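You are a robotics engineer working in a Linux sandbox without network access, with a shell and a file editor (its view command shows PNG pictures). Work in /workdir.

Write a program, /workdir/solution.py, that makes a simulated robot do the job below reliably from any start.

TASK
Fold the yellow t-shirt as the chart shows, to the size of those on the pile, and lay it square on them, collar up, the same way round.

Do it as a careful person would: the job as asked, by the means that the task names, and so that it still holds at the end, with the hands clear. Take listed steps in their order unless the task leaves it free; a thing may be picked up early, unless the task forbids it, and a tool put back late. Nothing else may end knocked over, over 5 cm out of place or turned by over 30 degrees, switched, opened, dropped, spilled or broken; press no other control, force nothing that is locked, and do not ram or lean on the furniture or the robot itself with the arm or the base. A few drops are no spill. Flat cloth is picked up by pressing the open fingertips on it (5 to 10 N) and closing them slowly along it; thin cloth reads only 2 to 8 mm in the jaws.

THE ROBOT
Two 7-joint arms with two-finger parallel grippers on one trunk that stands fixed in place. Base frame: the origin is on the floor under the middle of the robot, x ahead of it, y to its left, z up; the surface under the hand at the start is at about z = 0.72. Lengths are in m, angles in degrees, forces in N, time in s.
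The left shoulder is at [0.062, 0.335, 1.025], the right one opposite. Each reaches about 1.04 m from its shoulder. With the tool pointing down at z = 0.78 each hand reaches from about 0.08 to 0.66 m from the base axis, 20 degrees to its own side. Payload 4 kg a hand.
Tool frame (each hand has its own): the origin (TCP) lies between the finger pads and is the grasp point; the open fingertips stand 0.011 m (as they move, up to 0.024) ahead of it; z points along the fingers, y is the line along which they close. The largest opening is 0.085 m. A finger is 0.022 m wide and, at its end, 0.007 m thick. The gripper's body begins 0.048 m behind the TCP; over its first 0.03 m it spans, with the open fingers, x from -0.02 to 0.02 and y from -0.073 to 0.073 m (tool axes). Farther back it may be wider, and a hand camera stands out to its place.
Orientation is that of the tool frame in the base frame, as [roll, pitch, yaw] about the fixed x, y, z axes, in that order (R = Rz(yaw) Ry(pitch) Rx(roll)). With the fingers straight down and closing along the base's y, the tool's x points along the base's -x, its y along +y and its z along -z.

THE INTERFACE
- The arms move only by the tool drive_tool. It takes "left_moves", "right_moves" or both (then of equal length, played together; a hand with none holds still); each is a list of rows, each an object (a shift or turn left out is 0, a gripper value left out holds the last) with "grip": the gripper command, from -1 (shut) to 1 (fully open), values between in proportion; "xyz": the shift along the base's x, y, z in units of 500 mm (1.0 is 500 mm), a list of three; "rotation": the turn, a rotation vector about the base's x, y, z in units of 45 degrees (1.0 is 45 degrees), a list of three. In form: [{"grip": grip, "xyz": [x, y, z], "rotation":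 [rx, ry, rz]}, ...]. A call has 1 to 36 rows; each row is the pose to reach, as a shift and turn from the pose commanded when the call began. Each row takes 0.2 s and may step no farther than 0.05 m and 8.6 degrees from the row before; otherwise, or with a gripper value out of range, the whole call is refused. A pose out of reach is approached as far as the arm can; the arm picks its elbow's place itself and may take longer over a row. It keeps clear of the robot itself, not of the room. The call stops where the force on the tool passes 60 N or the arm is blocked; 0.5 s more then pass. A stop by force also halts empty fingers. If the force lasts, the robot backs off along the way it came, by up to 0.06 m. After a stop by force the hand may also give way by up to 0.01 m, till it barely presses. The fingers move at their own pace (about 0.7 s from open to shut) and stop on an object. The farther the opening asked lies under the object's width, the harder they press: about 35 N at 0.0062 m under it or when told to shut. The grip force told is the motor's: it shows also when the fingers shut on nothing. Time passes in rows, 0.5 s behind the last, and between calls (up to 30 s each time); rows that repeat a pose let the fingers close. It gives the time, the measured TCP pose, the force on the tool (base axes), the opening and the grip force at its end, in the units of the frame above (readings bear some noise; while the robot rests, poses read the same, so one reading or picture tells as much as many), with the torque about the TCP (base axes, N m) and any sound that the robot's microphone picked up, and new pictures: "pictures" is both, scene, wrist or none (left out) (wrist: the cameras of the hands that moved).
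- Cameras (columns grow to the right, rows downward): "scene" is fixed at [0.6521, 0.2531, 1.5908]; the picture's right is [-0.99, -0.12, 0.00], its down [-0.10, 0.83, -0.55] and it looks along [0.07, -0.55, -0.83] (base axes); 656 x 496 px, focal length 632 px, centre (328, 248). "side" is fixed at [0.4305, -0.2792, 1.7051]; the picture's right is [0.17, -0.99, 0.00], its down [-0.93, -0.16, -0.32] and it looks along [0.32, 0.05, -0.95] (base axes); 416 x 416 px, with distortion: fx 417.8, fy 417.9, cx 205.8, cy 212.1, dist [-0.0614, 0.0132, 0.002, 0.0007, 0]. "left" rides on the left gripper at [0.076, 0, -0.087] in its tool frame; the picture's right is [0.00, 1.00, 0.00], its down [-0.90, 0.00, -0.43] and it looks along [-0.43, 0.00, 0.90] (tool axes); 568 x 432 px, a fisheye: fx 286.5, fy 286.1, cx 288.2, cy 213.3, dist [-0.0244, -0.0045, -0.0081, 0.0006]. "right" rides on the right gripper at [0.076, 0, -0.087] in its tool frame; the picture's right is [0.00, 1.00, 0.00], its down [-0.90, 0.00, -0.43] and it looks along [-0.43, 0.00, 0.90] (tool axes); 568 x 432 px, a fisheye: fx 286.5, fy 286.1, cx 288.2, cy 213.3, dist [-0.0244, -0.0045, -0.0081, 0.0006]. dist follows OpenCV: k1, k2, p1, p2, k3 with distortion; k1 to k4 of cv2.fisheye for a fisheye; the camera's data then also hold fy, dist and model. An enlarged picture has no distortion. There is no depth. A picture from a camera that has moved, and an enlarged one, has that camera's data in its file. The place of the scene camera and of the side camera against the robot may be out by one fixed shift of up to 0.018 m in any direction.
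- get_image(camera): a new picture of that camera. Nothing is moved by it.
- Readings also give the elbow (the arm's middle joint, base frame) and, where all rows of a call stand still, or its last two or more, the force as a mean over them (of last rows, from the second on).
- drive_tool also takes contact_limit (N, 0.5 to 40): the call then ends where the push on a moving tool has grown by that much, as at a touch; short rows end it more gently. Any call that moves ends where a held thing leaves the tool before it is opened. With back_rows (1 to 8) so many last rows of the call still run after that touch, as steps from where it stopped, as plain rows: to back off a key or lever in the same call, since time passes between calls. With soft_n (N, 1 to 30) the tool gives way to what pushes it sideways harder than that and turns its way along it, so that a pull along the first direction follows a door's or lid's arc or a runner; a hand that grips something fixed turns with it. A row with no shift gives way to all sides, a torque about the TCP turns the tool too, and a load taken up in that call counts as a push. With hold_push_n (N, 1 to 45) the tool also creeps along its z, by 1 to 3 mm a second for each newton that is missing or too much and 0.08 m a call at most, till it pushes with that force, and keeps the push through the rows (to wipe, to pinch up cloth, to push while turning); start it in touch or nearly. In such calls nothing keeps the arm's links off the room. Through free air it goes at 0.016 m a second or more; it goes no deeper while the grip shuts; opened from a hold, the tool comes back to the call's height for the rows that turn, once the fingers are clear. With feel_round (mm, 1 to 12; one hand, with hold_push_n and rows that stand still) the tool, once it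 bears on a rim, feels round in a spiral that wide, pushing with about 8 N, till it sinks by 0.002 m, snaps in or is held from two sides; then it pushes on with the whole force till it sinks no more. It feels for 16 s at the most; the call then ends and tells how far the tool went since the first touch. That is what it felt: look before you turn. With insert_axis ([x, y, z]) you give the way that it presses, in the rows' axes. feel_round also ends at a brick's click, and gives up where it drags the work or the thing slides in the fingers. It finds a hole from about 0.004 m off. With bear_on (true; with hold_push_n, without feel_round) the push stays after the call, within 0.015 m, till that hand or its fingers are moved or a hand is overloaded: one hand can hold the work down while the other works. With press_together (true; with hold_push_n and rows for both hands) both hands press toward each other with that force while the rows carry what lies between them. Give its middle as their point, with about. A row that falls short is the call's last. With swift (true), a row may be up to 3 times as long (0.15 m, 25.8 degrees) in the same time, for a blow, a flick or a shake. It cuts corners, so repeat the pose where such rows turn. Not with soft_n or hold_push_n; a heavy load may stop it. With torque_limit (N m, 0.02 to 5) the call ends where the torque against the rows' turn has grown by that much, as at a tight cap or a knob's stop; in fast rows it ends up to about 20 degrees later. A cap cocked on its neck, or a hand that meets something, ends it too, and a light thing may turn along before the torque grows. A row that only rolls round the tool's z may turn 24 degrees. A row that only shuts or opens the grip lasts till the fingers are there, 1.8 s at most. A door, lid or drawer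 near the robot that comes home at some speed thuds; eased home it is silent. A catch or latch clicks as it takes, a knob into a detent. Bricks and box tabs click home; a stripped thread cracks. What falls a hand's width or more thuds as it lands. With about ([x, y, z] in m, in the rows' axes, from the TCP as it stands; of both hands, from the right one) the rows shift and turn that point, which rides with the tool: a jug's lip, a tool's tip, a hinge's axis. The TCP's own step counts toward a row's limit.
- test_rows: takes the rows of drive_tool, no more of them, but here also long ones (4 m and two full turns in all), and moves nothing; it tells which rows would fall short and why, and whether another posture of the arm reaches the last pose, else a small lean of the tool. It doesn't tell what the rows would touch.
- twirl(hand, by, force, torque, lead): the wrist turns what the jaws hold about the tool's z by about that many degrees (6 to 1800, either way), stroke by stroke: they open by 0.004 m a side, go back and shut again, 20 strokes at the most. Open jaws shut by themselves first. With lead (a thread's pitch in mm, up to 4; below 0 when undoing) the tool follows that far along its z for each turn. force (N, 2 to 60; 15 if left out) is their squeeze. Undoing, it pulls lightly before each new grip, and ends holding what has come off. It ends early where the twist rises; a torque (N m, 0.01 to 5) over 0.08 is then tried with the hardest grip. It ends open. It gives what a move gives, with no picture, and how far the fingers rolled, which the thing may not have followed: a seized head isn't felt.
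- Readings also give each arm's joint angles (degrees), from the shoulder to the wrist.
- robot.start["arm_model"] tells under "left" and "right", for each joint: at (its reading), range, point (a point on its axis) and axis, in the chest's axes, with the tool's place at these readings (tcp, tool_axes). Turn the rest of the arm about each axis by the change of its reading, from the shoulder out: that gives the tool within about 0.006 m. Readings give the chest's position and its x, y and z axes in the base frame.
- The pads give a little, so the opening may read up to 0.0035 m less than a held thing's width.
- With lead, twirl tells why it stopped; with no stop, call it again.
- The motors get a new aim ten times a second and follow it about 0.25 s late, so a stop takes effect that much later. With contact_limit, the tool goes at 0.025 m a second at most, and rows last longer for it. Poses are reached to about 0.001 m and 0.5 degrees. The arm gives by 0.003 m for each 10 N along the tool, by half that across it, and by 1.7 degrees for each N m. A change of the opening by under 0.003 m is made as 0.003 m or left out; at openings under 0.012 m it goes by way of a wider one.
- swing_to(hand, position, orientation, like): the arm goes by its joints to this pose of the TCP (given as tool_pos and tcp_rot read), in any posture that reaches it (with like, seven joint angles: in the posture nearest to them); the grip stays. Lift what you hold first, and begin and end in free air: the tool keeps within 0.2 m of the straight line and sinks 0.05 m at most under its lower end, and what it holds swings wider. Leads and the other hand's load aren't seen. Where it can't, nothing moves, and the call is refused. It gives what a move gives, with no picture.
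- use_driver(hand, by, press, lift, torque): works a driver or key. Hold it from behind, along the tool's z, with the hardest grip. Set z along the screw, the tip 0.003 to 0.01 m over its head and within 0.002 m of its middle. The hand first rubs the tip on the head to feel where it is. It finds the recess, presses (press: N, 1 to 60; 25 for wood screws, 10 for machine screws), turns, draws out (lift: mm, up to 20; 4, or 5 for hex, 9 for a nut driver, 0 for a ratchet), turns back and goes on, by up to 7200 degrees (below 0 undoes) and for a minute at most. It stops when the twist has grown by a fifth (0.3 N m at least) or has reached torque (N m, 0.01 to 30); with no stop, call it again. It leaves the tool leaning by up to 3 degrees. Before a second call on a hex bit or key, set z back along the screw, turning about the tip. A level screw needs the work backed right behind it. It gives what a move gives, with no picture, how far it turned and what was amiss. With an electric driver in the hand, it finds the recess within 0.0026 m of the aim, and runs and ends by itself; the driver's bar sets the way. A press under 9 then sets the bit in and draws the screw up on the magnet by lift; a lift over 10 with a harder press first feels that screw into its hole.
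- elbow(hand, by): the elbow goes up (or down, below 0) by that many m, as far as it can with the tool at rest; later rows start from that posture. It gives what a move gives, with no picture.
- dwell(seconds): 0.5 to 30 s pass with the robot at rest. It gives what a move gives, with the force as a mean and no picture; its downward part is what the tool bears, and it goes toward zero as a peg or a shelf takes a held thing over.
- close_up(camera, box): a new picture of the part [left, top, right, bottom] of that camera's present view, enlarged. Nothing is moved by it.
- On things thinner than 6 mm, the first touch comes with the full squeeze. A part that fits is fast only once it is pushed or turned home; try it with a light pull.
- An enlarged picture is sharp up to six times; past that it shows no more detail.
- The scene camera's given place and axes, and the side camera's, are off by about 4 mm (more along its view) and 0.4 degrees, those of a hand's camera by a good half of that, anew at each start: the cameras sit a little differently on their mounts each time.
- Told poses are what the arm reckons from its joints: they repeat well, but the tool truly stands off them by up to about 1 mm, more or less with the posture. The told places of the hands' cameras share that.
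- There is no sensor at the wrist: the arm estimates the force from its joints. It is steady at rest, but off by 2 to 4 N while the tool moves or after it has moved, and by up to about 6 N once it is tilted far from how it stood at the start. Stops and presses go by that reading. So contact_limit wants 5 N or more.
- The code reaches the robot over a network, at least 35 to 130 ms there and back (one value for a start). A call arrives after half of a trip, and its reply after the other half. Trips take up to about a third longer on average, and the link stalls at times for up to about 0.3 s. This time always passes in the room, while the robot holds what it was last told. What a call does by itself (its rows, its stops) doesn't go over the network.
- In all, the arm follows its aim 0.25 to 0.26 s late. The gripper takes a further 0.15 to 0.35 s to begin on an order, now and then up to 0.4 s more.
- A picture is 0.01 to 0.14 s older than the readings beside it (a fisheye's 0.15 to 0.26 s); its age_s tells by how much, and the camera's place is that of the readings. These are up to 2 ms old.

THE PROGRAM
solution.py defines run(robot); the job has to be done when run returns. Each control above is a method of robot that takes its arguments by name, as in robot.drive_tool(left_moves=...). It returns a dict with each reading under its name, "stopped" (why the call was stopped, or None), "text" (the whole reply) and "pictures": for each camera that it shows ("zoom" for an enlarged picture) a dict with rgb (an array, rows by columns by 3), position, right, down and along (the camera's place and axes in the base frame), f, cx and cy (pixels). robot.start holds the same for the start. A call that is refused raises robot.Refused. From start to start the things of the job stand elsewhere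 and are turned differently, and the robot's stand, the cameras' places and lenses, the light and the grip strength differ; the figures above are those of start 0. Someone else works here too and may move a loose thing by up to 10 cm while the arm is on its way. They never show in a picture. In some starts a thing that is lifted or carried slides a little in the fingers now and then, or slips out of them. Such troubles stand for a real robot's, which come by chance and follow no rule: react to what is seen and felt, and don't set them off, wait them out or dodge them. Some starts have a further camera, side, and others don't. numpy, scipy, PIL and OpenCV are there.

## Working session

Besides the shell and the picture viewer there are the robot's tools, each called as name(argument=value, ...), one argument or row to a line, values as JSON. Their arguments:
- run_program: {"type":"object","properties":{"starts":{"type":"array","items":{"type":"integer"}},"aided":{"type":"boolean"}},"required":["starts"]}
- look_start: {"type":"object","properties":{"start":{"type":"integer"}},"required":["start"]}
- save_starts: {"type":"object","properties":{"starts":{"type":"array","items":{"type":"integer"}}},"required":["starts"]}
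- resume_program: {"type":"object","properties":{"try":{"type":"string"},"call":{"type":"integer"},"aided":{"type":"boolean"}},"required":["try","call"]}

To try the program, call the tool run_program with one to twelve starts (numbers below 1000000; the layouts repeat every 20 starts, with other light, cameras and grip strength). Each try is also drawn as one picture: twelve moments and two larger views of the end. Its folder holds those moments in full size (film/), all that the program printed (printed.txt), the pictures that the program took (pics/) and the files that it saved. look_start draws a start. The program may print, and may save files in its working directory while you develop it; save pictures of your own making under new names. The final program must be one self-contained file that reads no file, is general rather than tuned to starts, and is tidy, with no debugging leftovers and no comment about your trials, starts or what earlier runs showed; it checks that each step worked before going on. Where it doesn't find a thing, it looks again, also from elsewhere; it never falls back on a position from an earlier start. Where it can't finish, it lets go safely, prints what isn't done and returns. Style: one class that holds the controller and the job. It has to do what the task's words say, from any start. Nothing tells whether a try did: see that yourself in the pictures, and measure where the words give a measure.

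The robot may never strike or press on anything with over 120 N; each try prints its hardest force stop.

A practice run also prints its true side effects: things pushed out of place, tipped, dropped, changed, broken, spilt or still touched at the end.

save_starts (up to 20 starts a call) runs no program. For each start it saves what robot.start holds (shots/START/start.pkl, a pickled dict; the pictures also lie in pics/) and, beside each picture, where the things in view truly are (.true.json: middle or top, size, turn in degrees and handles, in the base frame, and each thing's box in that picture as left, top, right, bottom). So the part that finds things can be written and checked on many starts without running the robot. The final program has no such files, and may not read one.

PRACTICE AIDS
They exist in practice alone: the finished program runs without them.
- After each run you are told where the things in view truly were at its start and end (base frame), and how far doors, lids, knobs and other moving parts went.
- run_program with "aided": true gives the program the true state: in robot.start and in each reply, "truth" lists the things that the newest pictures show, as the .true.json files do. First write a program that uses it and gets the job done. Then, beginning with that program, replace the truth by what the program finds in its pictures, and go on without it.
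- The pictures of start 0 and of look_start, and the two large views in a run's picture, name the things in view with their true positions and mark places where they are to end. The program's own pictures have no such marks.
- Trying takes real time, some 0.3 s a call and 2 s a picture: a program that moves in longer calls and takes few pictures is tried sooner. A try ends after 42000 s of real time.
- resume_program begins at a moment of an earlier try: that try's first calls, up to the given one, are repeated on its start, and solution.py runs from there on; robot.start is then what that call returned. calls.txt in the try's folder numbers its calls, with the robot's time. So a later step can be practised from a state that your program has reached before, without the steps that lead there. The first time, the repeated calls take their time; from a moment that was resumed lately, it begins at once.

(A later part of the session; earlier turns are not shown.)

```bash
cd /workdir; cat dev/st3.py; cat /tmp/rl.py; cat dev/dry.py; cat /tmp/cr4.py /tmp/cr5.py
```

```text
import sys; sys.path.insert(0,'/workdir/dev')
from lib import *
nums=lambda s:[np.array(list(map(float,x.split(',')))) for x in re.findall(r'\((-?[\d.]+(?:,-?[\d.]+)+)\)',s)]
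def pics(D): return [f for f in sorted(glob.glob(D+'/pics/*.png')) if '/000_' not in f and 'zoom' not in f]
def stacks(pat):
    out=[]
    for D in sorted(glob.glob('/workdir/runs/*_start*')):
        name=D.split('/')[-1].replace('_start','_')
        if not re.fullmatch(pat,name): continue
        P=pics(D); k=0
        for l in open(D+'/log.txt'):
            if l.startswith(('PILE ','PILE2')): pile=nums(l)[0]
            if l.startswith('OVER'): over=l
            if l.startswith('PIC') and l.split()[2]=='end':
                n=int(l.split()[1]); k+=1; out.append(dict(name=name+'.%d'%k,files=P[n-4:n],pile=pile,over=over))
    return out
def sights(pat):
    out=[]
    for D in sorted(glob.glob('/workdir/runs/*_start*')):
        name=D.split('/')[-1].replace('_start','_')
        if not re.fullmatch(pat,name): continue
        P=pics(D)
        for l in open(D+'/log.txt'):
            if l.startswith('PILE '): pile,edge,lane=nums(l)[:3]
            if l.startswith('PIC'): out.append(dict(name=name,n=int(l.split()[1]),tag=(l.split()+[''])[2],file=P[int(l.split()[1])-1],pile=pile,edge=edge,lane=lane,lines=[]))
            elif out and out[-1]['name']==name and not l.startswith((' ','TRUTH')): out[-1]['lines'].append(l.strip())
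    return out
def top(s,res=0.001,h=0.06,marks=True):
    P=[load(f) for f in s['files']]; S,T=np.meshgrid(np.arange(0.15,-0.15,-res),np.arange(0.13,-0.13,-res),indexing='ij')
    im=laid_out(P[-1]['rgb'][:,:,::-1].copy(),P[-1],place(s['pile'],S,T),h); im=np.clip(im*(215/np.percentile(im[...,2],85)),0,255).astype('u1')
    px=lambda Q:np.round((np.array([.13,.15])-np.asarray(Q)[:,::-1])/res).astype(np.int32)
    cv2.polylines(im,[px(rectangle((0,0,0),*PILE_SIZE))],True,(255,255,255),1)
    m=re.search(r'neck \((-?\d+),(-?\d+)\)',s['over'])
    if m: cv2.circle(im,tuple(map(int,px([(int(m[1])/1e3,int(m[2])/1e3)])[0])),3,(0,0,255),-1)
    cv2.putText(im,s['name'],(2,12),0,.45,(0,0,0),1); return im
def grid(T,n,f='/tmp/a.png'):
    while len(T)%n: T.append(T[0]*0)
    cv2.imwrite(f,np.vstack([np.hstack(T[i:i+n]) for i in range(0,len(T),n)]))
if __name__=='__main__':
    grid([top(s) for s in stacks(sys.argv[1])],6)
import sys; sys.path.insert(0,'/workdir/dev')
from st3 import *
T=[]
for s in stacks('022_.*'):
    if s['name'][4:] not in sys.argv[1:]: continue
    P=[load(f) for f in s['files']]; st=stack_in(P,s['pile']); im=top(s); T.append(im)
    h=np.zeros((150,130),'u1'); ij=np.round((np.array([.15,.13])-st.points)/.002).astype(int).clip(0,(149,129)); h[ij[:,0],ij[:,1]]=np.clip(100+st.heights*3000,1,255)
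    h=np.where(h==0,cv2.dilate(h,np.ones((2,2))),h); T.append(cv2.resize(cv2.applyColorMap(h,cv2.COLORMAP_JET),None,fx=2,fy=2,interpolation=cv2.INTER_NEAREST)); print(s['name'],(st.heights>.019).sum(),(st.heights>.011).sum(),st.heights.max())
grid(T,6)
import sys,glob; sys.path.insert(0,'/workdir/dev')
from stub import *
import dataset as ds
def recorded(run):
    I=[i for i in pickle.load(open('/tmp/items.pkl','rb')) if run+'/' in i['file']]; out={}
    for it in I:
        sh=ds.sight(it)[2]; out[it['tag']]=(ds.local(it['lane'],sh.points),None if sh.ink is None else ds.local(it['lane'],sh.ink))
    return out
REC=recorded(os.environ.get('REC','015_start51'))
def survey_pics(n):
    D=[d for r in('016','015','014','013','011','010','009','008') for k in (n%20,n%20+20,n%20+40) for d in glob.glob(f'/workdir/runs/{r}_start{k}')][0]
    P=sorted(f for f in glob.glob(D+'/pics/*.png') if '000_' not in f and 'zoom' not in f and 'scene' not in f)
    return P[:2] if '008_' in D else P[:4]
def synth(n,g):
    SF=g['ShirtFolder']; place=g['place']; k=[0]; P=[loadpic(f) for f in survey_pics(n)]; mt=SF.map_table; heap=[]
    so=g['sight_of']
    def map_table(self,pics):
        g['sight_of']=lambda v,c:(heap.append(so(v,c)),heap[-1])[1]; ok=mt(self,P); g['sight_of']=so; return ok
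    SF.map_table=map_table
    def mk(pts,ink,middle):
        o=np.asarray(middle)-0.45; m=np.zeros((451,451),bool); ij=np.round((pts-o)/0.002).astype(int).clip(0,450); m[ij[:,0],ij[:,1]]=1; m=g['morph'](m,cv2.MORPH_CLOSE,3)
        return so(g['View'](o,0.002,m|True,~m,m,m&False),m)._replace(ink=ink)
    def box(l,w): return np.stack(np.meshgrid(np.arange(-l/2,l/2,0.001),np.arange(-w/2,w/2,0.001)),-1).reshape(-1,2)
    def shirt_in(self,p,middle,thick):
        k[0]+=1; L=self.lane
        def rec(tag,f=lambda P:P):
            P,ink=REC[tag]; return mk(place(L,*f(P).T),None if ink is None else place(L,*ink),middle)
        if getattr(self,'did','')=='slide' and k[0]==2: k[0]=1; self.did=''; P=heap[-1].points; return mk(P-P.mean(0)+place(L,0.15,0.025),None,middle)
        if k[0]==1: return mk(heap[-1].points,None,middle)
        if k[0]<=4: return rec('HTF'[k[0]-2])
        fr=g['fit_shirt'](rec('F'),L[2])[0]; Q=g['local'](fr,rec('F').points)
        who=sys._getframe(1).f_code.co_name; who=g['caller'](('shirt_in','see_shirt'))
        if who=='fold_side':
            cuts.append(last[0]); keep=np.ones(len(Q),bool)
            for side,ends in cuts: keep&=~((side*Q[:,1]>0.092)&((len(ends)==2)|((Q[:,0]>0.14)==(ends[0][0]>0.2))))
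            return mk(place(fr,*Q[keep].T),None,middle)
        if who=='collar_end': return mk(place(fr,*(Q[np.abs(Q[:,1])<0.092]-(0.17,0)).T),None,middle)
        if who=='fold': return mk(place(fr,*(box(0.217,0.184)+(0.155,0)).T),None,middle)
        return mk(place(self.turning_place(),*box(0.217,0.184).T),None,middle)
    cuts=[]; last=[None]; ps=SF.plan_side
    def plan_side(self,frame,side,lie,ends,bite): o=ps(self,frame,side,lie,ends,bite); last[0]=(side,ends); return o
    SF.plan_side=plan_side
    SF.shirt_in=shirt_in
    SF.find_pile_again=lambda self:self.see_pile(); SF.lies_square=SF.lies_square if os.environ.get('SQ') else lambda *a:True
    seen=[0]
    def see_stack(self):
        self.see_pile(); seen[0]+=1; B=box(.21,.19)[::4] if g['caller'](('see_stack',))=='stack' else box(.01,.01)
        return g["Stack"](mk(place(self.pile,*box(.22,.19).T),self.pile[:2],self.pile[:2]),B,np.full(len(B),.012),None if os.environ.get('SQ') else np.array([.1,0]))
    SF.see_stack=see_stack
    g["MOST_FOLDINGS"]=int(os.environ.get("FOLDINGS",1))
if __name__=='__main__':
  for n in map(int,sys.argv[1:]):
    os.makedirs(f'/tmp/x_start{n}',exist_ok=True); os.chdir(f'/tmp/x_start{n}'); g={}
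    exec(compile(open('/workdir/solution.py').read(),'solution.py','exec'),g); synth(n,g); r=Stub(n,survey_pics(n)[:1]); g['run'](r)
    print(n,'t %.0f emin %.2f gap %.3f at %.0f'%(r.o['clock'],r.emin,r.gap,r.gap_at),r.notes[:2],len(r.notes),[l.strip()[:150] for l in open('log.txt') if 'SETB' in l or 'Error' in l][:3],[l.split('LANE')[1][:52] for l in open('log.txt') if 'LANE' in l][:1],flush=True)
import sys; sys.path.insert(0,'/workdir/dev')
from st3 import *
R=[]
for D in sorted(glob.glob('/workdir/runs/0[12][0-9]_start*')):
    name=D.split('/')[-1].replace('_start','_')
    if name<'017': continue
    L=open(D+'/log.txt').read().split('\n'); seen=set()
    for i,l in enumerate(L):
        if l.startswith('PILE '): lane=nums(l)[2]
        if l.startswith('FIT True'): seen=set(); hd=lane[2]+float(l.split()[3])
        if l.startswith('EDGES'):
            side=int(l.split()[1]); N=nums(l)
            if side in seen or len(N)<3 or len(N[2])<4: continue
            seen.add(side)
            nx=[j for j in range(i+1,len(L)) if L[j].startswith('EDGES')]
            if not nx: continue
            seg=L[i:nx[0]]
            if any(x.startswith('SETBACK') for x in seg): continue
            g=[x for x in seg if x.startswith('GRIPS')][0]; G=re.findall(r'([lr]) f(-?\d+) s\((-?\d+),(-?\d+)\)',g)
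            pl=[x for x in seg if x.startswith((' pinch',' close_on'))][0]; P={h.lower():(np.array(list(map(float,p.split(',')))),float(w)) for h,p,w in re.findall(r'([LR])\(([^)]*)\) F\S+ w([\d.]+)',pl)}
            h=max(P,key=lambda k:P[k][0][0]); q=[x for x in G if x[0]==h][0]; sl=local((0,0,hd),np.array([float(q[2]),float(q[3])]))
            after=nums(L[nx[0]])[0 if side==1 else 1]
            R.append(dict(name=name,side=side,two=len(G)==2,hand=h,face=float(q[1])-hd,sl=sl,s=N[2][2],t=N[2][3],w=P[h][1],after=after,y=lane[1],d=distance({'l':'left','r':'right'}[h],P[h][0])))
pickle.dump(R,open('/tmp/cr4.pkl','wb'))
for r in sorted(R,key=lambda r:(r['side'],r['y'])):
    if r['side']==-1 or r['name']>'022': print(r['name'].ljust(8),r['side'],'y %.2f'%r['y'],'two' if r['two'] else 'one',r['hand'],'d %.2f face %4.0f sl %4.0f %4.0f'%(r['d'],r['face'],*r['sl']),'s,t %.0f %.0f w %.1f'%(1000*r['s'],1000*r['t'],r['w']),r['after'][[1,4,7,8,9]].astype(int))
import pickle,numpy as np
np.set_printoptions(suppress=True,precision=2)
R=pickle.load(open('/tmp/cr4.pkl','rb'))
def aimed(r):
    s,t=r['s'],r['t']; a={-1:100,1:91}[r['side']]-(np.clip(600*(.178-t),0,10) if r['name']>'018' else 0)
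    if r['name']>'022': a+={-1:1,1:-2}[r['side']]+np.clip(300*(s-.352),-5,6)
    return a
for side in (-1,1):
    Q=[r for r in R if r['side']==side]
    if side==1: print([(r['name'],round(r['face']),r['w'],int(r['after'][7:10].mean())) for r in Q if abs(r['face'])>5]); Q=[r for r in Q if r['name']<'022']
    y=np.array([r['after'][7:10].mean()-aimed(r) for r in Q]); F=dict(face=np.array([r['face'] for r in Q]),w=np.array([r['w']-2.6 for r in Q]),s=np.array([1000*r['s']-352 for r in Q]),t=np.array([1000*r['t']-198 for r in Q]),one=np.array([not r['two'] for r in Q])*1.,sl=np.array([r['sl'][0]-35 for r in Q]))
    F['neg']=np.minimum(F['face'],0)
    print(side,len(y),y.mean(),y.std())
    for ks in (['s'],['neg'],['w'],['neg','w'],['neg','s'],['neg','s','t'],['neg','w','s'],['w','s'],['neg','w','s','t'],['neg','w','s','t','one','sl']):
        X=np.column_stack([np.ones(len(y))]+[F[k] for k in ks]); c=np.linalg.lstsq(X,y,rcond=None)[0]; print(ks,c,(y-X@c).std().round(1))
```

```bash
cd /workdir; cp -r src old/src22; python3 /tmp/cr4.py | tail -100; python3 /tmp/cr5.py
```

```text
021_123  -1 y -0.34 one r d 0.97 face   -8 sl   66   -9 s,t 361 198 w 2.4 [159 108  93  91  88]
018_83   -1 y -0.33 one r d 0.95 face    0 sl   56   -1 s,t 363 183 w 3.5 [145 100  91  90  86]
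020_103  -1 y -0.33 one r d 0.95 face    0 sl   58   -0 s,t 367 178 w 2.1 [151 108  99 105 100]
022_203  -1 y -0.33 one r d 0.96 face   -9 sl   59   -9 s,t 361 197 w 3.6 [156 109  92  91  88]
022_201  -1 y -0.32 one r d 0.93 face    0 sl   54    0 s,t 357 197 w 3.2 [147  97  90  88  86]
022_204  -1 y -0.32 one r d 0.94 face   -2 sl   64   -2 s,t 357 197 w 4.1 [106 100  92  91  89]
017_41   -1 y -0.30 one r d 0.96 face   -8 sl   65   -9 s,t 367 196 w 3.6 [144  91  88  87  85]
017_44   -1 y -0.30 one r d 0.92 face   -8 sl   52   -7 s,t 348 211 w 1.9 [96 92 89 89 90]
018_61   -1 y -0.30 one r d 0.94 face    0 sl   65    0 s,t 359 193 w 3.2 [139 103  95  94  93]
018_64   -1 y -0.30 one r d 0.94 face    0 sl   59   -0 s,t 350 204 w 2.7 [103  99  90  89  85]
018_73   -1 y -0.30 one r d 0.95 face  -16 sl   54  -16 s,t 336 251 w 2.6 [100  92  88  86  87]
021_101  -1 y -0.30 one r d 0.94 face    0 sl   57    0 s,t 367 189 w 3.7 [137  94  87  88  87]
017_53   -1 y -0.30 one r d 0.93 face   -8 sl   53   -7 s,t 355 189 w 3.2 [138 120  92  93  89]
019_65   -1 y -0.30 one r d 0.95 face   -8 sl   57   -8 s,t 363 193 w 3.6 [140  92  89  87  86]
021_104  -1 y -0.30 one r d 0.95 face   -8 sl   66   -9 s,t 353 203 w 4.5 [142  85  81  78  76]
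021_105  -1 y -0.30 one r d 0.94 face  -24 sl   48  -21 s,t 341 197 w 3.1 [95 89 81 78 77]
022_205  -1 y -0.30 one r d 0.96 face  -17 sl   54  -16 s,t 368 198 w 3.0 [144  97  90  89  88]
022_205  -1 y -0.30 one r d 0.94 face  -16 sl   48  -14 s,t 345 187 w 4.9 [151  89  74  74  74]
020_97   -1 y -0.27 one r d 0.98 face  -16 sl   63  -19 s,t 361 196 w 6.0 [141  83  77  77  73]
021_117  -1 y -0.27 one r d 0.96 face   -8 sl   61   -9 s,t 360 184 w 1.9 [155 136 103 104 102]
018_77   -1 y -0.27 one r d 0.96 face    0 sl   64   -0 s,t 355 188 w 2.7 [98 99 89 89 88]
022_217  -1 y -0.27 one r d 0.98 face  -16 sl   64  -18 s,t 363 196 w 4.4 [150 107  80  81  81]
017_60   -1 y 0.00 two r d 0.84 face    0 sl   28    0 s,t 352 188 w 2.0 [ 95 100  96  95  95]
018_80   -1 y 0.00 two r d 0.80 face    0 sl   20   -0 s,t 332 216 w 4.0 [89 97 95 96 96]
021_100  -1 y 0.00 two r d 0.86 face    0 sl   32   -1 s,t 367 188 w 3.0 [84 92 87 88 87]
022_200  -1 y 0.00 two r d 0.83 face   -1 sl   26   -1 s,t 327 198 w 2.0 [98 98 97 96 93]
019_167  -1 y 0.07 two r d 0.92 face    0 sl   44    1 s,t 349 197 w 2.1 [94 95 93 92 92]
019_167  -1 y 0.07 two l d 0.98 face  -32 sl   56  -35 s,t 352 200 w 4.4 [81 78 76 77 78]
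019_66   -1 y 0.07 two l d 0.96 face  -24 sl   53  -24 s,t 362 186 w 3.6 [77 76 70 70 72]
021_106  -1 y 0.07 two l d 0.96 face  -24 sl   57  -25 s,t 360 200 w 4.6 [82 77 68 70 69]
022_206  -1 y 0.07 two r d 0.93 face    0 sl   49    0 s,t 372 187 w 3.3 [89 96 93 95 95]
020_68   -1 y 0.10 two r d 0.93 face    0 sl   46    0 s,t 358 186 w 2.7 [91 95 91 92 90]
017_48   -1 y 0.11 two r d 0.90 face    0 sl   40   -0 s,t 354 196 w 2.4 [93 91 85 83 83]
017_50   -1 y 0.18 two r d 0.87 face    0 sl   34    1 s,t 330 204 w 3.3 [96 96 91 92 89]
020_70   -1 y 0.20 two r d 0.91 face    0 sl   44    1 s,t 372 189 w 3.6 [84 87 81 81 81]
020_72   -1 y 0.23 two l d 0.89 face    0 sl   44   -0 s,t 335 210 w 1.9 [ 87  96  99 101 101]
019_71   -1 y 0.26 two l d 0.85 face    0 sl   32   -0 s,t 350 204 w 2.4 [94 98 93 94 94]
020_79   -1 y 0.26 two l d 0.84 face    0 sl   30   -0 s,t 337 194 w 2.4 [ 90  98 103 108 102]
020_79   -1 y 0.26 two l d 0.84 face    0 sl   30    0 s,t 356 197 w 3.3 [93 96 91 90 89]
017_39   -1 y 0.27 two l d 0.83 face    0 sl   28    1 s,t 335 210 w 2.0 [89 93 93 96 97]
019_78   -1 y 0.27 two l d 0.84 face    8 sl   28    4 s,t 335 208 w 1.9 [101 104  97  99 100]
019_78   -1 y 0.27 two l d 0.86 face    0 sl   34    0 s,t 367 184 w 3.2 [90 93 86 87 85]
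019_62   -1 y 0.28 two l d 0.87 face    8 sl   40    5 s,t 353 233 w 2.2 [90 94 88 87 85]
021_102  -1 y 0.28 two l d 0.87 face    0 sl   32   -0 s,t 335 217 w 1.9 [ 90  97  98 100  98]
022_202  -1 y 0.28 two l d 0.84 face  -32 sl   36  -22 s,t 330 216 w 3.6 [98 79 72 72 70]
022_202  -1 y 0.28 two l d 0.87 face   -1 sl   34   -0 s,t 347 204 w 2.5 [96 96 95 96 95]
017_55   -1 y 0.39 two l d 0.79 face    0 sl   18   -0 s,t 352 202 w 2.4 [87 98 94 95 92]
019_89   -1 y 0.39 two l d 0.82 face    0 sl   24    1 s,t 345 211 w 2.4 [ 87  95  96 101  98]
021_109  -1 y 0.39 two l d 0.81 face    0 sl   24    0 s,t 336 193 w 2.1 [85 98 94 95 94]
021_115  -1 y 0.39 two l d 0.80 face  -24 sl   26  -11 s,t 327 234 w 3.6 [89 84 80 79 79]
022_209  -1 y 0.39 two l d 0.83 face    2 sl   26    1 s,t 368 185 w 3.2 [ 91 102  98  99  99]
022_209  -1 y 0.39 two l d 0.83 face    0 sl   26    0 s,t 350 204 w 2.7 [92 94 92 91 95]
022_209  -1 y 0.39 two l d 0.82 face    0 sl   26    0 s,t 336 201 w 2.4 [92 94 94 96 91]
022_215  -1 y 0.39 two l d 0.80 face   -1 sl   22   -0 s,t 345 200 w 3.2 [93 95 91 90 89]
020_75   -1 y 0.39 two l d 0.80 face    0 sl   22    0 s,t 349 203 w 3.2 [93 92 88 89 87]
019_74   -1 y 0.41 two l d 0.81 face    0 sl   22   -0 s,t 356 192 w 2.9 [89 93 91 90 90]
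020_94   -1 y 0.41 two l d 0.79 face    0 sl   20   -0 s,t 352 199 w 2.3 [ 92  97  99 101 101]
021_114  -1 y 0.41 two l d 0.79 face    0 sl   18   -0 s,t 353 191 w 2.3 [96 97 96 95 93]
021_114  -1 y 0.41 two l d 0.80 face   -0 sl   20    0 s,t 368 204 w 3.2 [ 93 100 102 106 112]
022_214  -1 y 0.41 two l d 0.79 face   -1 sl   20   -0 s,t 332 226 w 2.3 [95 94 93 93 90]
022_214  -1 y 0.41 two l d 0.80 face   -2 sl   22   -0 s,t 336 224 w 2.3 [ 98  99  99 100  97]
018_76   -1 y 0.43 two l d 0.78 face  -24 sl   29  -13 s,t 356 198 w 3.2 [95 94 87 88 88]
021_116  -1 y 0.43 two l d 0.78 face  -32 sl   33  -20 s,t 365 200 w 4.8 [81 81 76 79 81]
022_216  -1 y 0.43 two l d 0.77 face  -32 sl   34  -22 s,t 346 232 w 3.1 [88 84 76 75 75]
022_216  -1 y 0.43 two l d 0.78 face  -32 sl   15   -9 s,t 358 194 w 4.8 [87 82 76 75 74]
022_216  -1 y 0.43 two l d 0.78 face  -31 sl   36  -22 s,t 368 202 w 5.3 [86 84 77 77 78]
022_203  1 y -0.33 one r d 0.93 face   -1 sl   49   -1 s,t 360 195 w 2.1 [152 112  91  90  87]
022_201  1 y -0.32 two r d 0.89 face    0 sl   38    0 s,t 366 188 w 1.6 [93 94 92 93 93]
022_204  1 y -0.32 two r d 0.89 face   -2 sl   38   -1 s,t 373 191 w 2.4 [85 87 88 87 84]
022_205  1 y -0.30 two r d 0.89 face   -1 sl   38   -1 s,t 358 197 w 3.0 [90 89 79 78 75]
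022_205  1 y -0.30 two r d 0.90 face    0 sl   40   -0 s,t 353 202 w 2.3 [89 91 90 89 87]
022_217  1 y -0.27 one r d 0.95 face    0 sl   52    0 s,t 380 179 w 3.3 [147 121 102 100  94]
022_200  1 y 0.00 two l d 0.84 face   -1 sl   28   -1 s,t 362 205 w 2.0 [82 90 90 90 90]
022_206  1 y 0.07 two l d 0.83 face    0 sl   26    0 s,t 368 185 w 2.4 [93 96 91 90 87]
022_202  1 y 0.28 two l d 0.83 face    0 sl   26    0 s,t 334 182 w 2.5 [104  89  80  80  80]
022_202  1 y 0.28 two l d 0.87 face   -1 sl   34   -0 s,t 363 198 w 3.1 [84 92 91 92 90]
022_209  1 y 0.39 one l d 0.85 face    2 sl   34    1 s,t 359 177 w 2.7 [127 105  94  94  90]
022_209  1 y 0.39 one l d 0.86 face    0 sl   32   -0 s,t 371 198 w 2.4 [147 119 102  99  96]
022_209  1 y 0.39 one l d 0.84 face    0 sl   28    0 s,t 360 174 w 4.1 [152 124  84  82  78]
022_215  1 y 0.39 one l d 0.84 face   -1 sl   28   -0 s,t 354 218 w 2.5 [126 106  96  98  91]
022_214  1 y 0.41 one l d 0.82 face   -1 sl   26   -1 s,t 357 216 w 2.3 [133 104  92  95  96]
022_214  1 y 0.41 one l d 0.79 face   -2 sl   18   -1 s,t 332 182 w 3.1 [146 105  78  79  77]
022_216  1 y 0.43 one l d 0.83 face    0 sl   26    0 s,t 376 174 w 2.8 [158 136 119 115 109]
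022_216  1 y 0.43 one l d 0.82 face    0 sl   26    0 s,t 364 189 w 2.5 [140 119 102 102  99]
022_216  1 y 0.43 one l d 0.81 face    1 sl   26   -0 s,t 347 180 w 5.6 [118 100  89  86  84]
-1 66 -11.204545454545457 8.83041287030539
['s'] [-11.24  -0.2 ] 8.5
['neg'] [-6.82  0.62] 5.8
['w'] [-7.66 -7.24] 5.8
['neg', 'w'] [-6.23  0.39 -4.58] 4.7
['neg', 's'] [-6.93  0.61 -0.17] 5.4
['neg', 's', 't'] [-6.93  0.61 -0.17  0.01] 5.4
['neg', 'w', 's'] [-6.34  0.41 -4.11 -0.07] 4.7
['w', 's'] [-7.66 -7.25  0.  ] 5.8
['neg', 'w', 's', 't'] [-6.32  0.4  -4.14 -0.08 -0.02] 4.7
['neg', 'w', 's', 't', 'one', 'sl'] [-6.99  0.37 -4.14 -0.03 -0.03  4.45 -0.19] 4.4
[('017_44', -7, 1.9, 91), ('017_53', -12, 2.2, 92), ('021_117', 7, 2.9, 79)]
1 45 -0.31259259259259375 8.366350263720364
['s'] [ 0.3  -0.06] 8.3
['neg'] [-0.39 -0.18] 8.4
['w'] [-1.71 -8.4 ] 6.8
['neg', 'w'] [-1.68  0.1  -8.44] 6.8
['neg', 's'] [ 0.23 -0.27 -0.07] 8.3
['neg', 's', 't'] [ 0.06 -0.23 -0.08 -0.03] 8.3
['neg', 'w', 's'] [-2.5   0.22 -9.36  0.08] 6.7
['w', 's'] [-2.51 -9.2   0.07] 6.8
['neg', 'w', 's', 't'] [-2.48  0.21 -9.37  0.08  0.  ] 6.7
['neg', 'w', 's', 't', 'one', 'sl'] [-3.68  0.03 -9.94  0.09  0.02  2.09 -0.04] 6.7
```

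```bash
cd /workdir; cat dev/devlog.py; cat dev/e17.py; cat /tmp/ve.py; python3 /tmp/ve.py
```

```text
# ---------------- dev ----------------
import builtins,time,os,re,pickle,inspect,traceback
LOG=open('log.txt','w'); T0=time.time(); CAP=[80*60]; NOTES=[]
class TimeUp(Exception): pass
def log(*a): builtins.print(*a,file=LOG,flush=True)
def start_no(): return int(re.search(r'start(\d+)',os.getcwd()).group(1))
def r3(a): return '('+','.join(('%.3f'%x).replace('0.','.',1) if abs(x)<1 else '%.3f'%x for x in np.ravel(a))+')'
def r0(a): return '('+','.join('%.0f'%x for x in np.ravel(a))+')'
def wrapm(name):
    def deco(f):
        old=getattr(ShirtFolder,name); static=isinstance(inspect.getattr_static(ShirtFolder,name),staticmethod)
        setattr(ShirtFolder,name,staticmethod(lambda *a,**k:f(old,*a,**k)) if static else (lambda *a,**k:f(old,*a,**k))); return f
    return deco
def hem_of(o): return np.median([end_of(o,t,-1) for t in np.linspace(-0.11,0.11,7)])
def caller(skip=()):
    f=inspect.currentframe().f_back
    while f.f_code.co_name in('<lambda>','<genexpr>','<dictcomp>','move','go','drive','go_pairs','_','carry_over','arrives','travel','<listcomp>',*skip): f=f.f_back
    return f.f_code.co_name
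def dump(d): pickle.dump((d.lane,d.pile,NOTES),open('notes.pkl','wb'))
@wrapm('drive')
def _(old,self,rows,**o):
    if time.time()-T0>CAP[0]: raise TimeUp()
    t0=time.time(); ok=old(self,rows,**o); r=self.reply; who=caller()
    if who not in('look_from','approach','survey') or not ok: self.did=who if who in('lay_across','let_go') else getattr(self,'did','')
    log(' %s %dr %.0fs t=%.0f'%(who,len(next(iter(rows.values()))),time.time()-t0,r['clock']),*['%s%s F%s w%.1f J%s'%(h[0].upper(),r3(self.measured(h,rows[h][-1].width).tip),r0(r[h+'_ft_force']),r[h+'_grip_width']*1000,r0(r[h+'_joint angles'])) for h in rows])
    if not ok and not(o and 'changed by as much' in (r['stopped'] or '')): log('  !!',[r3(p[-1].tip) for p in rows.values()],r['stopped'],'|',' '.join(l for l in r['text'].split('\n') if not l.startswith(('left_','right_','chest','clock','truth')))[:300])
    return ok
@wrapm('swing')
def _(old,self,hand,pose):
    t0=time.time(); ok=old(self,hand,pose); r=self.reply
    log(' swing %.0fs t=%.0f'%(time.time()-t0,r['clock']),hand,ok,r0(r[hand+'_joint angles']),'' if ok else r['text'][-300:]); return ok
def picture(self,hand):
    PICS[0]+=1; o=self.robot.get_image(camera=hand); self.truth=o.get('truth',[]); self.cam=hand; return {**o['pictures'][hand],'fingers_shut':self.aim[hand].width<0.01}
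ShirtFolder.picture=picture
def note(d,tag,box=(149,0,429,280),frame=None):
    T=[t for t in getattr(d,'truth',[]) if 'lies_open' in t]; F=d.lane if frame is None else frame
    if T:
        T=T[0]; log('TRUTH',tag,'open',T['lies_open'],'top',T['top_z'],'own',[r3(local(d.lane,p[:2])) for p in T['own_corners']],'neck',r3(local(d.lane,T['neck'][:2])) if 'neck' in T else None)
        if frame is not None: log('STACK',tag,'centre',r3(local(d.pile,T['centre'][:2])),'corners',[r3(local(d.pile,p[:2])) for p in T['corners']],'neck',r3(local(d.pile,T['neck'][:2])),{k:v for k,v in T.items() if k not in('name','centre','corners','own_corners','neck','box')},[(r3(local(d.pile,t['centre'][:2])),round(wrap(t['yaw']+90-d.pile[2]))) for t in d.truth if t['name'].startswith('folded')])
    else: log('TRUTH',tag,'open 0 top 0 own',['(0,0)']*4,'neck (0,0)')
    log('PIC',PICS[0],tag); ZOOMS[0]+=1; QUIET[0] or d.robot.close_up(camera=d.cam,box=list(box)); NOTES.append(dict(tag=tag,spots=[],frame=F if frame is None else np.append(place(frame,-0.2),frame[2]))); dump(d)
@wrapm('survey')
def _(old,d):
    old(d); log('PILE',r3(d.pile),'EDGE',r3(d.edge),'LANE',r3(d.lane),'SHIRT',r3(d.shirt_at)); d.did='heap'
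@wrapm('see_shirt')
def _(old,d,*a,**k):
    s=old(d,*a,**k); who=caller(); note(d,d.did if who in('spread','work') else {'fold_side':'side','fold':'hem','see_packet':'yaw'}.get(who,who)); return s
@wrapm('collar_end')
def _(old,d,frame,top,f):
    c=old(d,frame,top,f); log('COLLAR',r3(local(frame,c)-(top,0))); return c
@wrapm('choose_hold')
def _(old,d,shirt,last,lay,misses):
    st,g=old(d,shirt,last,lay,misses); d.did='slide' if st is None else 'H' if st is BY_HEAP else 'F' if st is BY_HEM else 'T' if st is BY_TOP else 'N'; log('HOLD',d.did,'lay',lay,'misses',misses,'match %.2f area %.3f'%(match_shirt(shirt)[1],shirt.area)); return st,g
@wrapm('hold_up')
def _(old,d,st):
    a=np.linalg.norm(d.aim['left'].tip-d.aim['right'].tip)/2; h=old(d,st); log('HALF %.3f -> %.3f'%(a,h)); return h
@wrapm('lies_ready')
def _(old,d,shirt,lee):
    f=old(d,shirt,lee); fr,e=fit_shirt(shirt,d.lane[2])
    if e<0.015: log('FIT',f is not None,r3(local(d.lane,fr[:2])),'%.0f'%(fr[2]-d.lane[2]),'err %.4f hem %.3f'%(e,hem_of(local(fr,shirt.points))))
    return f
@wrapm('pinch')
def _(old,self,grips,*a,**k):
    if NOTES: NOTES[-1]['spots']+=[g[1].tip[:2] for g in grips.values()]; dump(self)
    log('GRIPS',*['%s f%.0f s%s'%(h[0],g[0].facing,r0(g[0].slant)) for h,g in grips.items()]); return old(self,grips,*a,**k)
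@wrapm('loose_ends')
def _(old,P,side):
    e=old(P,side); log('EDGES',side,[r0([1000*outermost(P,s,k) for s in np.arange(0.02,0.43,0.04)]) for k in(1,-1)],r3(e),'hem %.3f'%hem_of(P)); return e
@wrapm('check_strip')
def _(old,b,shirt):
    log('STRIP',r3(b.frame),r3(b[1:3]),'over',r0(1000*overhang(b)))
    try: old(b,shirt)
    except Setback:
        if STRICT[0] or b.width>0.23: raise
@wrapm('check_packet')
def _(old,p):
    log('PACKET',r3(p.frame),r3(p[1:3]),'over',r0(1000*overhang(p)))
    try: old(p)
    except Setback:
        if STRICT[0] or p.length>0.26 or p.width>0.23: raise
@wrapm('plan_transfer')
def _(old,d,p,bite):
    o=old(d,p,bite); log('TRANSFER',*['%s %s h%.3f f%.0f s%s'%(h[0],r3(local(d.pile,q.tip[:2])),height_of(q)-PILE_HEIGHT,q.facing-d.pile[2],r0(local((0,0,d.pile[2]),q.slant))) for h,q in o[2][-1].items()]); return o
STRICT=[True]
ZOOMS=[0]; PICS=[0]; QUIET=[False]
_tn=through_neck
def through_neck(s,f):
    g=_tn(s,f); log('AXIS',r3(g),'%.1f'%(g[2]-f[2])); return g
@wrapm('look_from')
def _(old,d,hand,*a):
    p=old(d,hand,*a)
    if getattr(d,'detail',0) and not QUIET[0]:
        c,r,_=project(p,np.array([above(x,0.06) for x in rectangle(d.pile,0.30,0.26)])); m=np.array([c.max()+c.min(),r.max()+r.min()])/2; h=max(np.ptp(c),np.ptp(r))/2
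        ZOOMS[0]+=1; log('DETAIL',ZOOMS[0]); d.robot.close_up(camera=hand,box=[int(x) for x in np.clip([*(m-h),*(m+h)],0,[567,431,567,431])])
    return p
@wrapm('see_stack')
def _(old,d):
    d.detail=caller()=='stack'; o=old(d); h=o.heights; det=d.detail; d.detail=0
    log('OVER',r0(1000*overhang(Box(d.pile,*PILE_SIZE,local(d.pile,o.whole.points)))),o.whole.ink is not None,len(h),*(('H',r0(1000*np.percentile(h,[99,99.9,100])),'edges',r0(1000*edges_of(o)),'neck',None if o.neck is None else r0(1000*o.neck),'smooth',d.wants_smoothing(o),'square',[bool(d.lies_square(o,l)) for l in(0,.003,.006)]) if len(h) else ()),'%.0f min'%((time.time()-T0)/60)); note(d,'end' if det else 'cleared',(174,40,404,270),d.pile); return o
@wrapm('find_pile_again')
def _(old,d):
    old(d); log('PILE2',r3(d.pile))
_init=Setback.__init__
def _i(self,*a):
    _init(self,*a)
    if not isinstance(self,OutOfReach): log('SETBACK',*a)
Setback.__init__=_i
@wrapm('let_go')
def _(old,d):
    import sys; e=sys.exc_info()[1]
    if isinstance(e,OutOfReach): log('SETBACK reach',e,[f.name for f in traceback.extract_tb(e.__traceback__) if f.name[0] not in '<_'])
    old(d)
_run=run
def run(robot):
    try: setup(robot); _run(robot); log('END %.0f min'%((time.time()-T0)/60))
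    except TimeUp: log('TIMEUP')
    except Exception: log(traceback.format_exc()); print('EXC')

def setup(robot):
    CAP[0]=280*60; QUIET[0]=True
import sys; sys.path.insert(0,'/workdir/dev')
from st3 import *
R=[]
for D in sorted(glob.glob('/workdir/runs/02[0-9]_start*')):
    name=D.split('/')[-1].replace('_start','_'); r=None
    for l in open(D+'/log.txt'):
        if l.startswith('PACKET'): pk=nums(l)
        if l.startswith('PILE2'): pile=nums(l)[0]
        if l.startswith('TRANSFER'): r=dict(name=name,pk=pk,pile=pile,tr=nums(l),f=list(map(float,re.findall(r' f(-?\d+)',l))))
        if r and l.startswith((' pinch',' close_on')) and 'w' not in r: r['w']={h:float(w) for h,w in re.findall(r'([LR])\([^)]*\) F\S+ w([\d.]+)',l)}
        if r and l.startswith('OVER') and 'edges' in l:
            r['e']=[n for n in nums(l) if len(n)==8][0].reshape(4,2); m=re.search(r'neck \((-?\d+),(-?\d+)\)',l); r['neck']=int(m[2]) if m else np.nan; R.append(r); r=None
for r in sorted(R,key=lambda r:(r['f'][0]>0,max(distance(h,r['pile']) for h in HANDS))):
    e=r['e']; bk=(e[3,0]-e[1,0])/2; fr=(e[3,1]-e[1,1])/2; r['ang']=np.degrees((fr-bk)/120); r['skew']=np.degrees((e[0,1]-e[0,0])/110)
    print(r['name'].ljust(8),'far','L' if r['f'][0]<0 else 'R','d %.2f'%max(distance(h,r['pile']) for h in HANDS),'turn %4.0f'%wrap(r['pile'][2]-r['pk'][0][2]+180),'move',np.round(1000*local(r['pile'],r['pk'][0][:2])),'back %4.0f front %4.0f ang %5.1f skew %5.1f neck %3.0f'%(bk,fr,r['ang'],r['skew'],r['neck']),'sl',r['tr'][1],r['tr'][3],r['w'])
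pickle.dump(R,open('/tmp/ve.pkl','wb'))
020_79   far L d 0.74 turn    7 move [ 57. 297.] back   -2 front    8 ang   4.8 skew   1.6 neck  13 sl [ -8. -27.] [-11.  13.] {'R': 25.5, 'L': 7.2}
020_79   far L d 0.74 turn   10 move [ 53. 295.] back   -1 front    5 ang   2.9 skew   1.0 neck  14 sl [ -8. -27.] [-11.  13.] {'R': 7.2, 'L': 7.5}
021_102  far L d 0.76 turn   10 move [-39. 292.] back    8 front    4 ang  -1.4 skew   0.5 neck  13 sl [  7. -27.] [ 5. 15.] {'R': 8.9, 'L': 5.9}
020_72   far L d 0.80 turn   -5 move [-58. 317.] back   -0 front   -1 ang  -0.2 skew   1.0 neck   2 sl [ 13. -26.] [-2. 15.] {'R': 10.2, 'L': 8.3}
020_97   far L d 0.87 turn  -65 move [-52. 318.] back  -11 front    2 ang   6.4 skew  -2.6 neck   1 sl [ 42. -19.] [-11.  15.] {'L': 8.8, 'R': 8.3}
021_117  far L d 0.87 turn  -54 move [-48. 327.] back    4 front    4 ang   0.2 skew  -1.0 neck   0 sl [ 39. -18.] [-11.  15.] {'L': 7.7, 'R': 8.0}
021_106  far L d 0.87 turn   22 move [ 93. 293.] back    4 front   -8 ang  -5.7 skew  -2.6 neck  15 sl [ -2. -31.] [-1.  7.] {'R': 8.0, 'L': 8.0}
022_206  far L d 0.87 turn   21 move [ 95. 296.] back  -10 front   -6 ang   1.4 skew   4.7 neck  -5 sl [ -6. -33.] [0. 9.] {'R': 8.4, 'L': 7.3}
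022_217  far L d 0.87 turn  -60 move [-49. 323.] back    6 front    6 ang  -0.2 skew  -1.0 neck   3 sl [ 39. -18.] [-13.  13.] {'L': 8.5, 'R': 10.7}
020_68   far L d 0.87 turn  -18 move [-146.  280.] back   -2 front    4 ang   2.9 skew  -0.5 neck  11 sl [ 29. -28.] [-8. 13.] {'R': 8.7, 'L': 7.2}
021_105  far L d 0.89 turn  -60 move [  2. 331.] back    0 front    2 ang   1.0 skew  -4.7 neck  30 sl [ 36. -28.] [-11.  15.] {'L': 7.9, 'R': 6.7}
022_205  far L d 0.89 turn  -51 move [  6. 316.] back    1 front    2 ang   0.7 skew  -1.0 neck  -3 sl [ 33. -31.] [-12.  13.] {'L': 8.0, 'R': 8.7}
022_205  far L d 0.89 turn  -55 move [  7. 315.] back   -7 front   -2 ang   2.4 skew  -2.1 neck   2 sl [ 33. -31.] [-12.  13.] {'L': 8.4, 'R': 7.2}
020_70   far L d 0.90 turn  -12 move [-103.  395.] back   -9 front   -2 ang   3.1 skew   4.7 neck  -5 sl [ 23. -38.] [-9. 13.] {'R': 10.8, 'L': 8.6}
021_101  far L d 0.92 turn  -40 move [110. 384.] back    7 front    0 ang  -3.3 skew  -2.1 neck  -3 sl [ 25. -41.] [-11.  15.] {'L': 8.5, 'R': 8.5}
022_201  far L d 0.93 turn  -39 move [109. 382.] back   -2 front    1 ang   1.7 skew   1.6 neck  -4 sl [ 22. -43.] [-11.  15.] {'L': 8.5, 'R': 11.6}
021_104  far L d 0.98 turn  -68 move [-130.  422.] back   -2 front   10 ang   6.2 skew   1.0 neck  43 sl [ 59. -20.] [-11.  15.] {'L': 9.9, 'R': 6.9}
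022_204  far L d 0.98 turn  -66 move [-118.  418.] back    5 front   -2 ang  -3.1 skew  -3.6 neck  -2 sl [ 55. -21.] [-11.  15.] {'L': 8.2, 'R': 9.9}
021_100  far L d 1.00 turn  -10 move [-150.  423.] back   10 front   18 ang   3.3 skew  -4.2 neck  11 sl [ 51. -39.] [-0. 12.] {'L': 8.9, 'R': 6.7}
022_200  far L d 1.00 turn  -14 move [-148.  420.] back   10 front    2 ang  -3.6 skew  -1.6 neck -11 sl [ 43. -45.] [-3. 12.] {'L': 8.0, 'R': 8.4}
020_103  far L d 1.01 turn  -50 move [ 11. 328.] back    8 front    7 ang  -0.2 skew  -1.6 neck nan sl [ 62. -26.] [-12.  14.] {'L': 7.6, 'R': 8.5}
022_203  far L d 1.01 turn  -47 move [ -2. 340.] back    2 front   -6 ang  -3.6 skew   0.0 neck nan sl [ 55. -28.] [-12.  14.] {'L': 8.7, 'R': 15.9}
021_123  far L d 1.01 turn  -54 move [  8. 339.] back   12 front    6 ang  -3.1 skew  -1.6 neck   0 sl [ 62. -26.] [-12.  14.] {'L': 8.8, 'R': 9.2}
020_94   far R d 0.75 turn  -21 move [-211.  253.] back    0 front    4 ang   1.9 skew   6.3 neck  -5 sl [-11.  25.] [ 13. -10.] {'R': 8.1, 'L': 8.3}
022_214  far R d 0.76 turn  -20 move [-210.  265.] back    0 front    2 ang   1.0 skew   1.0 neck  10 sl [-11.  25.] [11. -7.] {'R': 9.4, 'L': 8.6}
022_214  far R d 0.76 turn  -21 move [-209.  267.] back    6 front    4 ang  -1.2 skew   0.5 neck   3 sl [-11.  25.] [ 13. -10.] {'R': 8.6, 'L': 9.4}
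022_202  far R d 0.76 turn    8 move [-33. 291.] back    0 front    4 ang   1.9 skew   1.6 neck   8 sl [  7. -24.] [ 2. 27.] {'R': 8.7, 'L': 8.1}
022_202  far R d 0.76 turn   11 move [-33. 293.] back    0 front    0 ang   0.0 skew  -0.5 neck  37 sl [  7. -21.] [ 2. 27.] {'R': 4.5, 'L': 8.4}
021_109  far R d 0.76 turn   35 move [108. 281.] back   -4 front    2 ang   2.4 skew   3.6 neck nan sl [18. 22.] [ -9. -16.] {'R': 5.1, 'L': 7.6}
022_209  far R d 0.77 turn   36 move [108. 282.] back  -16 front   -5 ang   5.3 skew  -0.5 neck   1 sl [17. 22.] [ -9. -16.] {'R': 8.0, 'L': 11.6}
022_209  far R d 0.77 turn   33 move [107. 282.] back  -12 front   -1 ang   5.3 skew   2.1 neck   2 sl [16. 20.] [ -9. -16.] {'R': 8.8, 'L': 7.7}
020_75   far R d 0.78 turn   -9 move [-171.  277.] back    5 front   33 ang  13.4 skew  -0.5 neck  18 sl [-7. 32.] [ 13. -12.] {'R': 4.9, 'L': 13.3}
020_75   far R d 0.78 turn   -3 move [-169.  276.] back   -6 front    3 ang   4.5 skew   2.1 neck  -9 sl [-2. 28.] [12. -9.] {'R': 9.9, 'L': 8.1}
021_115  far R d 0.78 turn   -2 move [-165.  274.] back    1 front    6 ang   2.4 skew   3.1 neck  34 sl [-6. 33.] [12. -9.] {'R': 6.1, 'L': 7.6}
022_215  far R d 0.78 turn   -0 move [-162.  281.] back    1 front    2 ang   0.5 skew   0.0 neck  11 sl [-6. 33.] [ 13. -12.] {'R': 7.6, 'L': 10.1}
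022_216  far R d 0.81 turn    8 move [-84. 287.] back    2 front    6 ang   1.9 skew   4.2 neck  31 sl [10. 33.] [  3. -15.] {'R': 8.1, 'L': 8.1}
022_216  far R d 0.81 turn    1 move [-89. 270.] back   -5 front   10 ang   7.2 skew   6.3 neck  40 sl [10. 33.] [  3. -15.] {'R': 8.4, 'L': 9.2}
022_216  far R d 0.81 turn    6 move [-89. 282.] back   -2 front    8 ang   4.5 skew   3.6 neck  16 sl [13. 30.] [  2. -18.] {'R': 8.4, 'L': 9.2}
```

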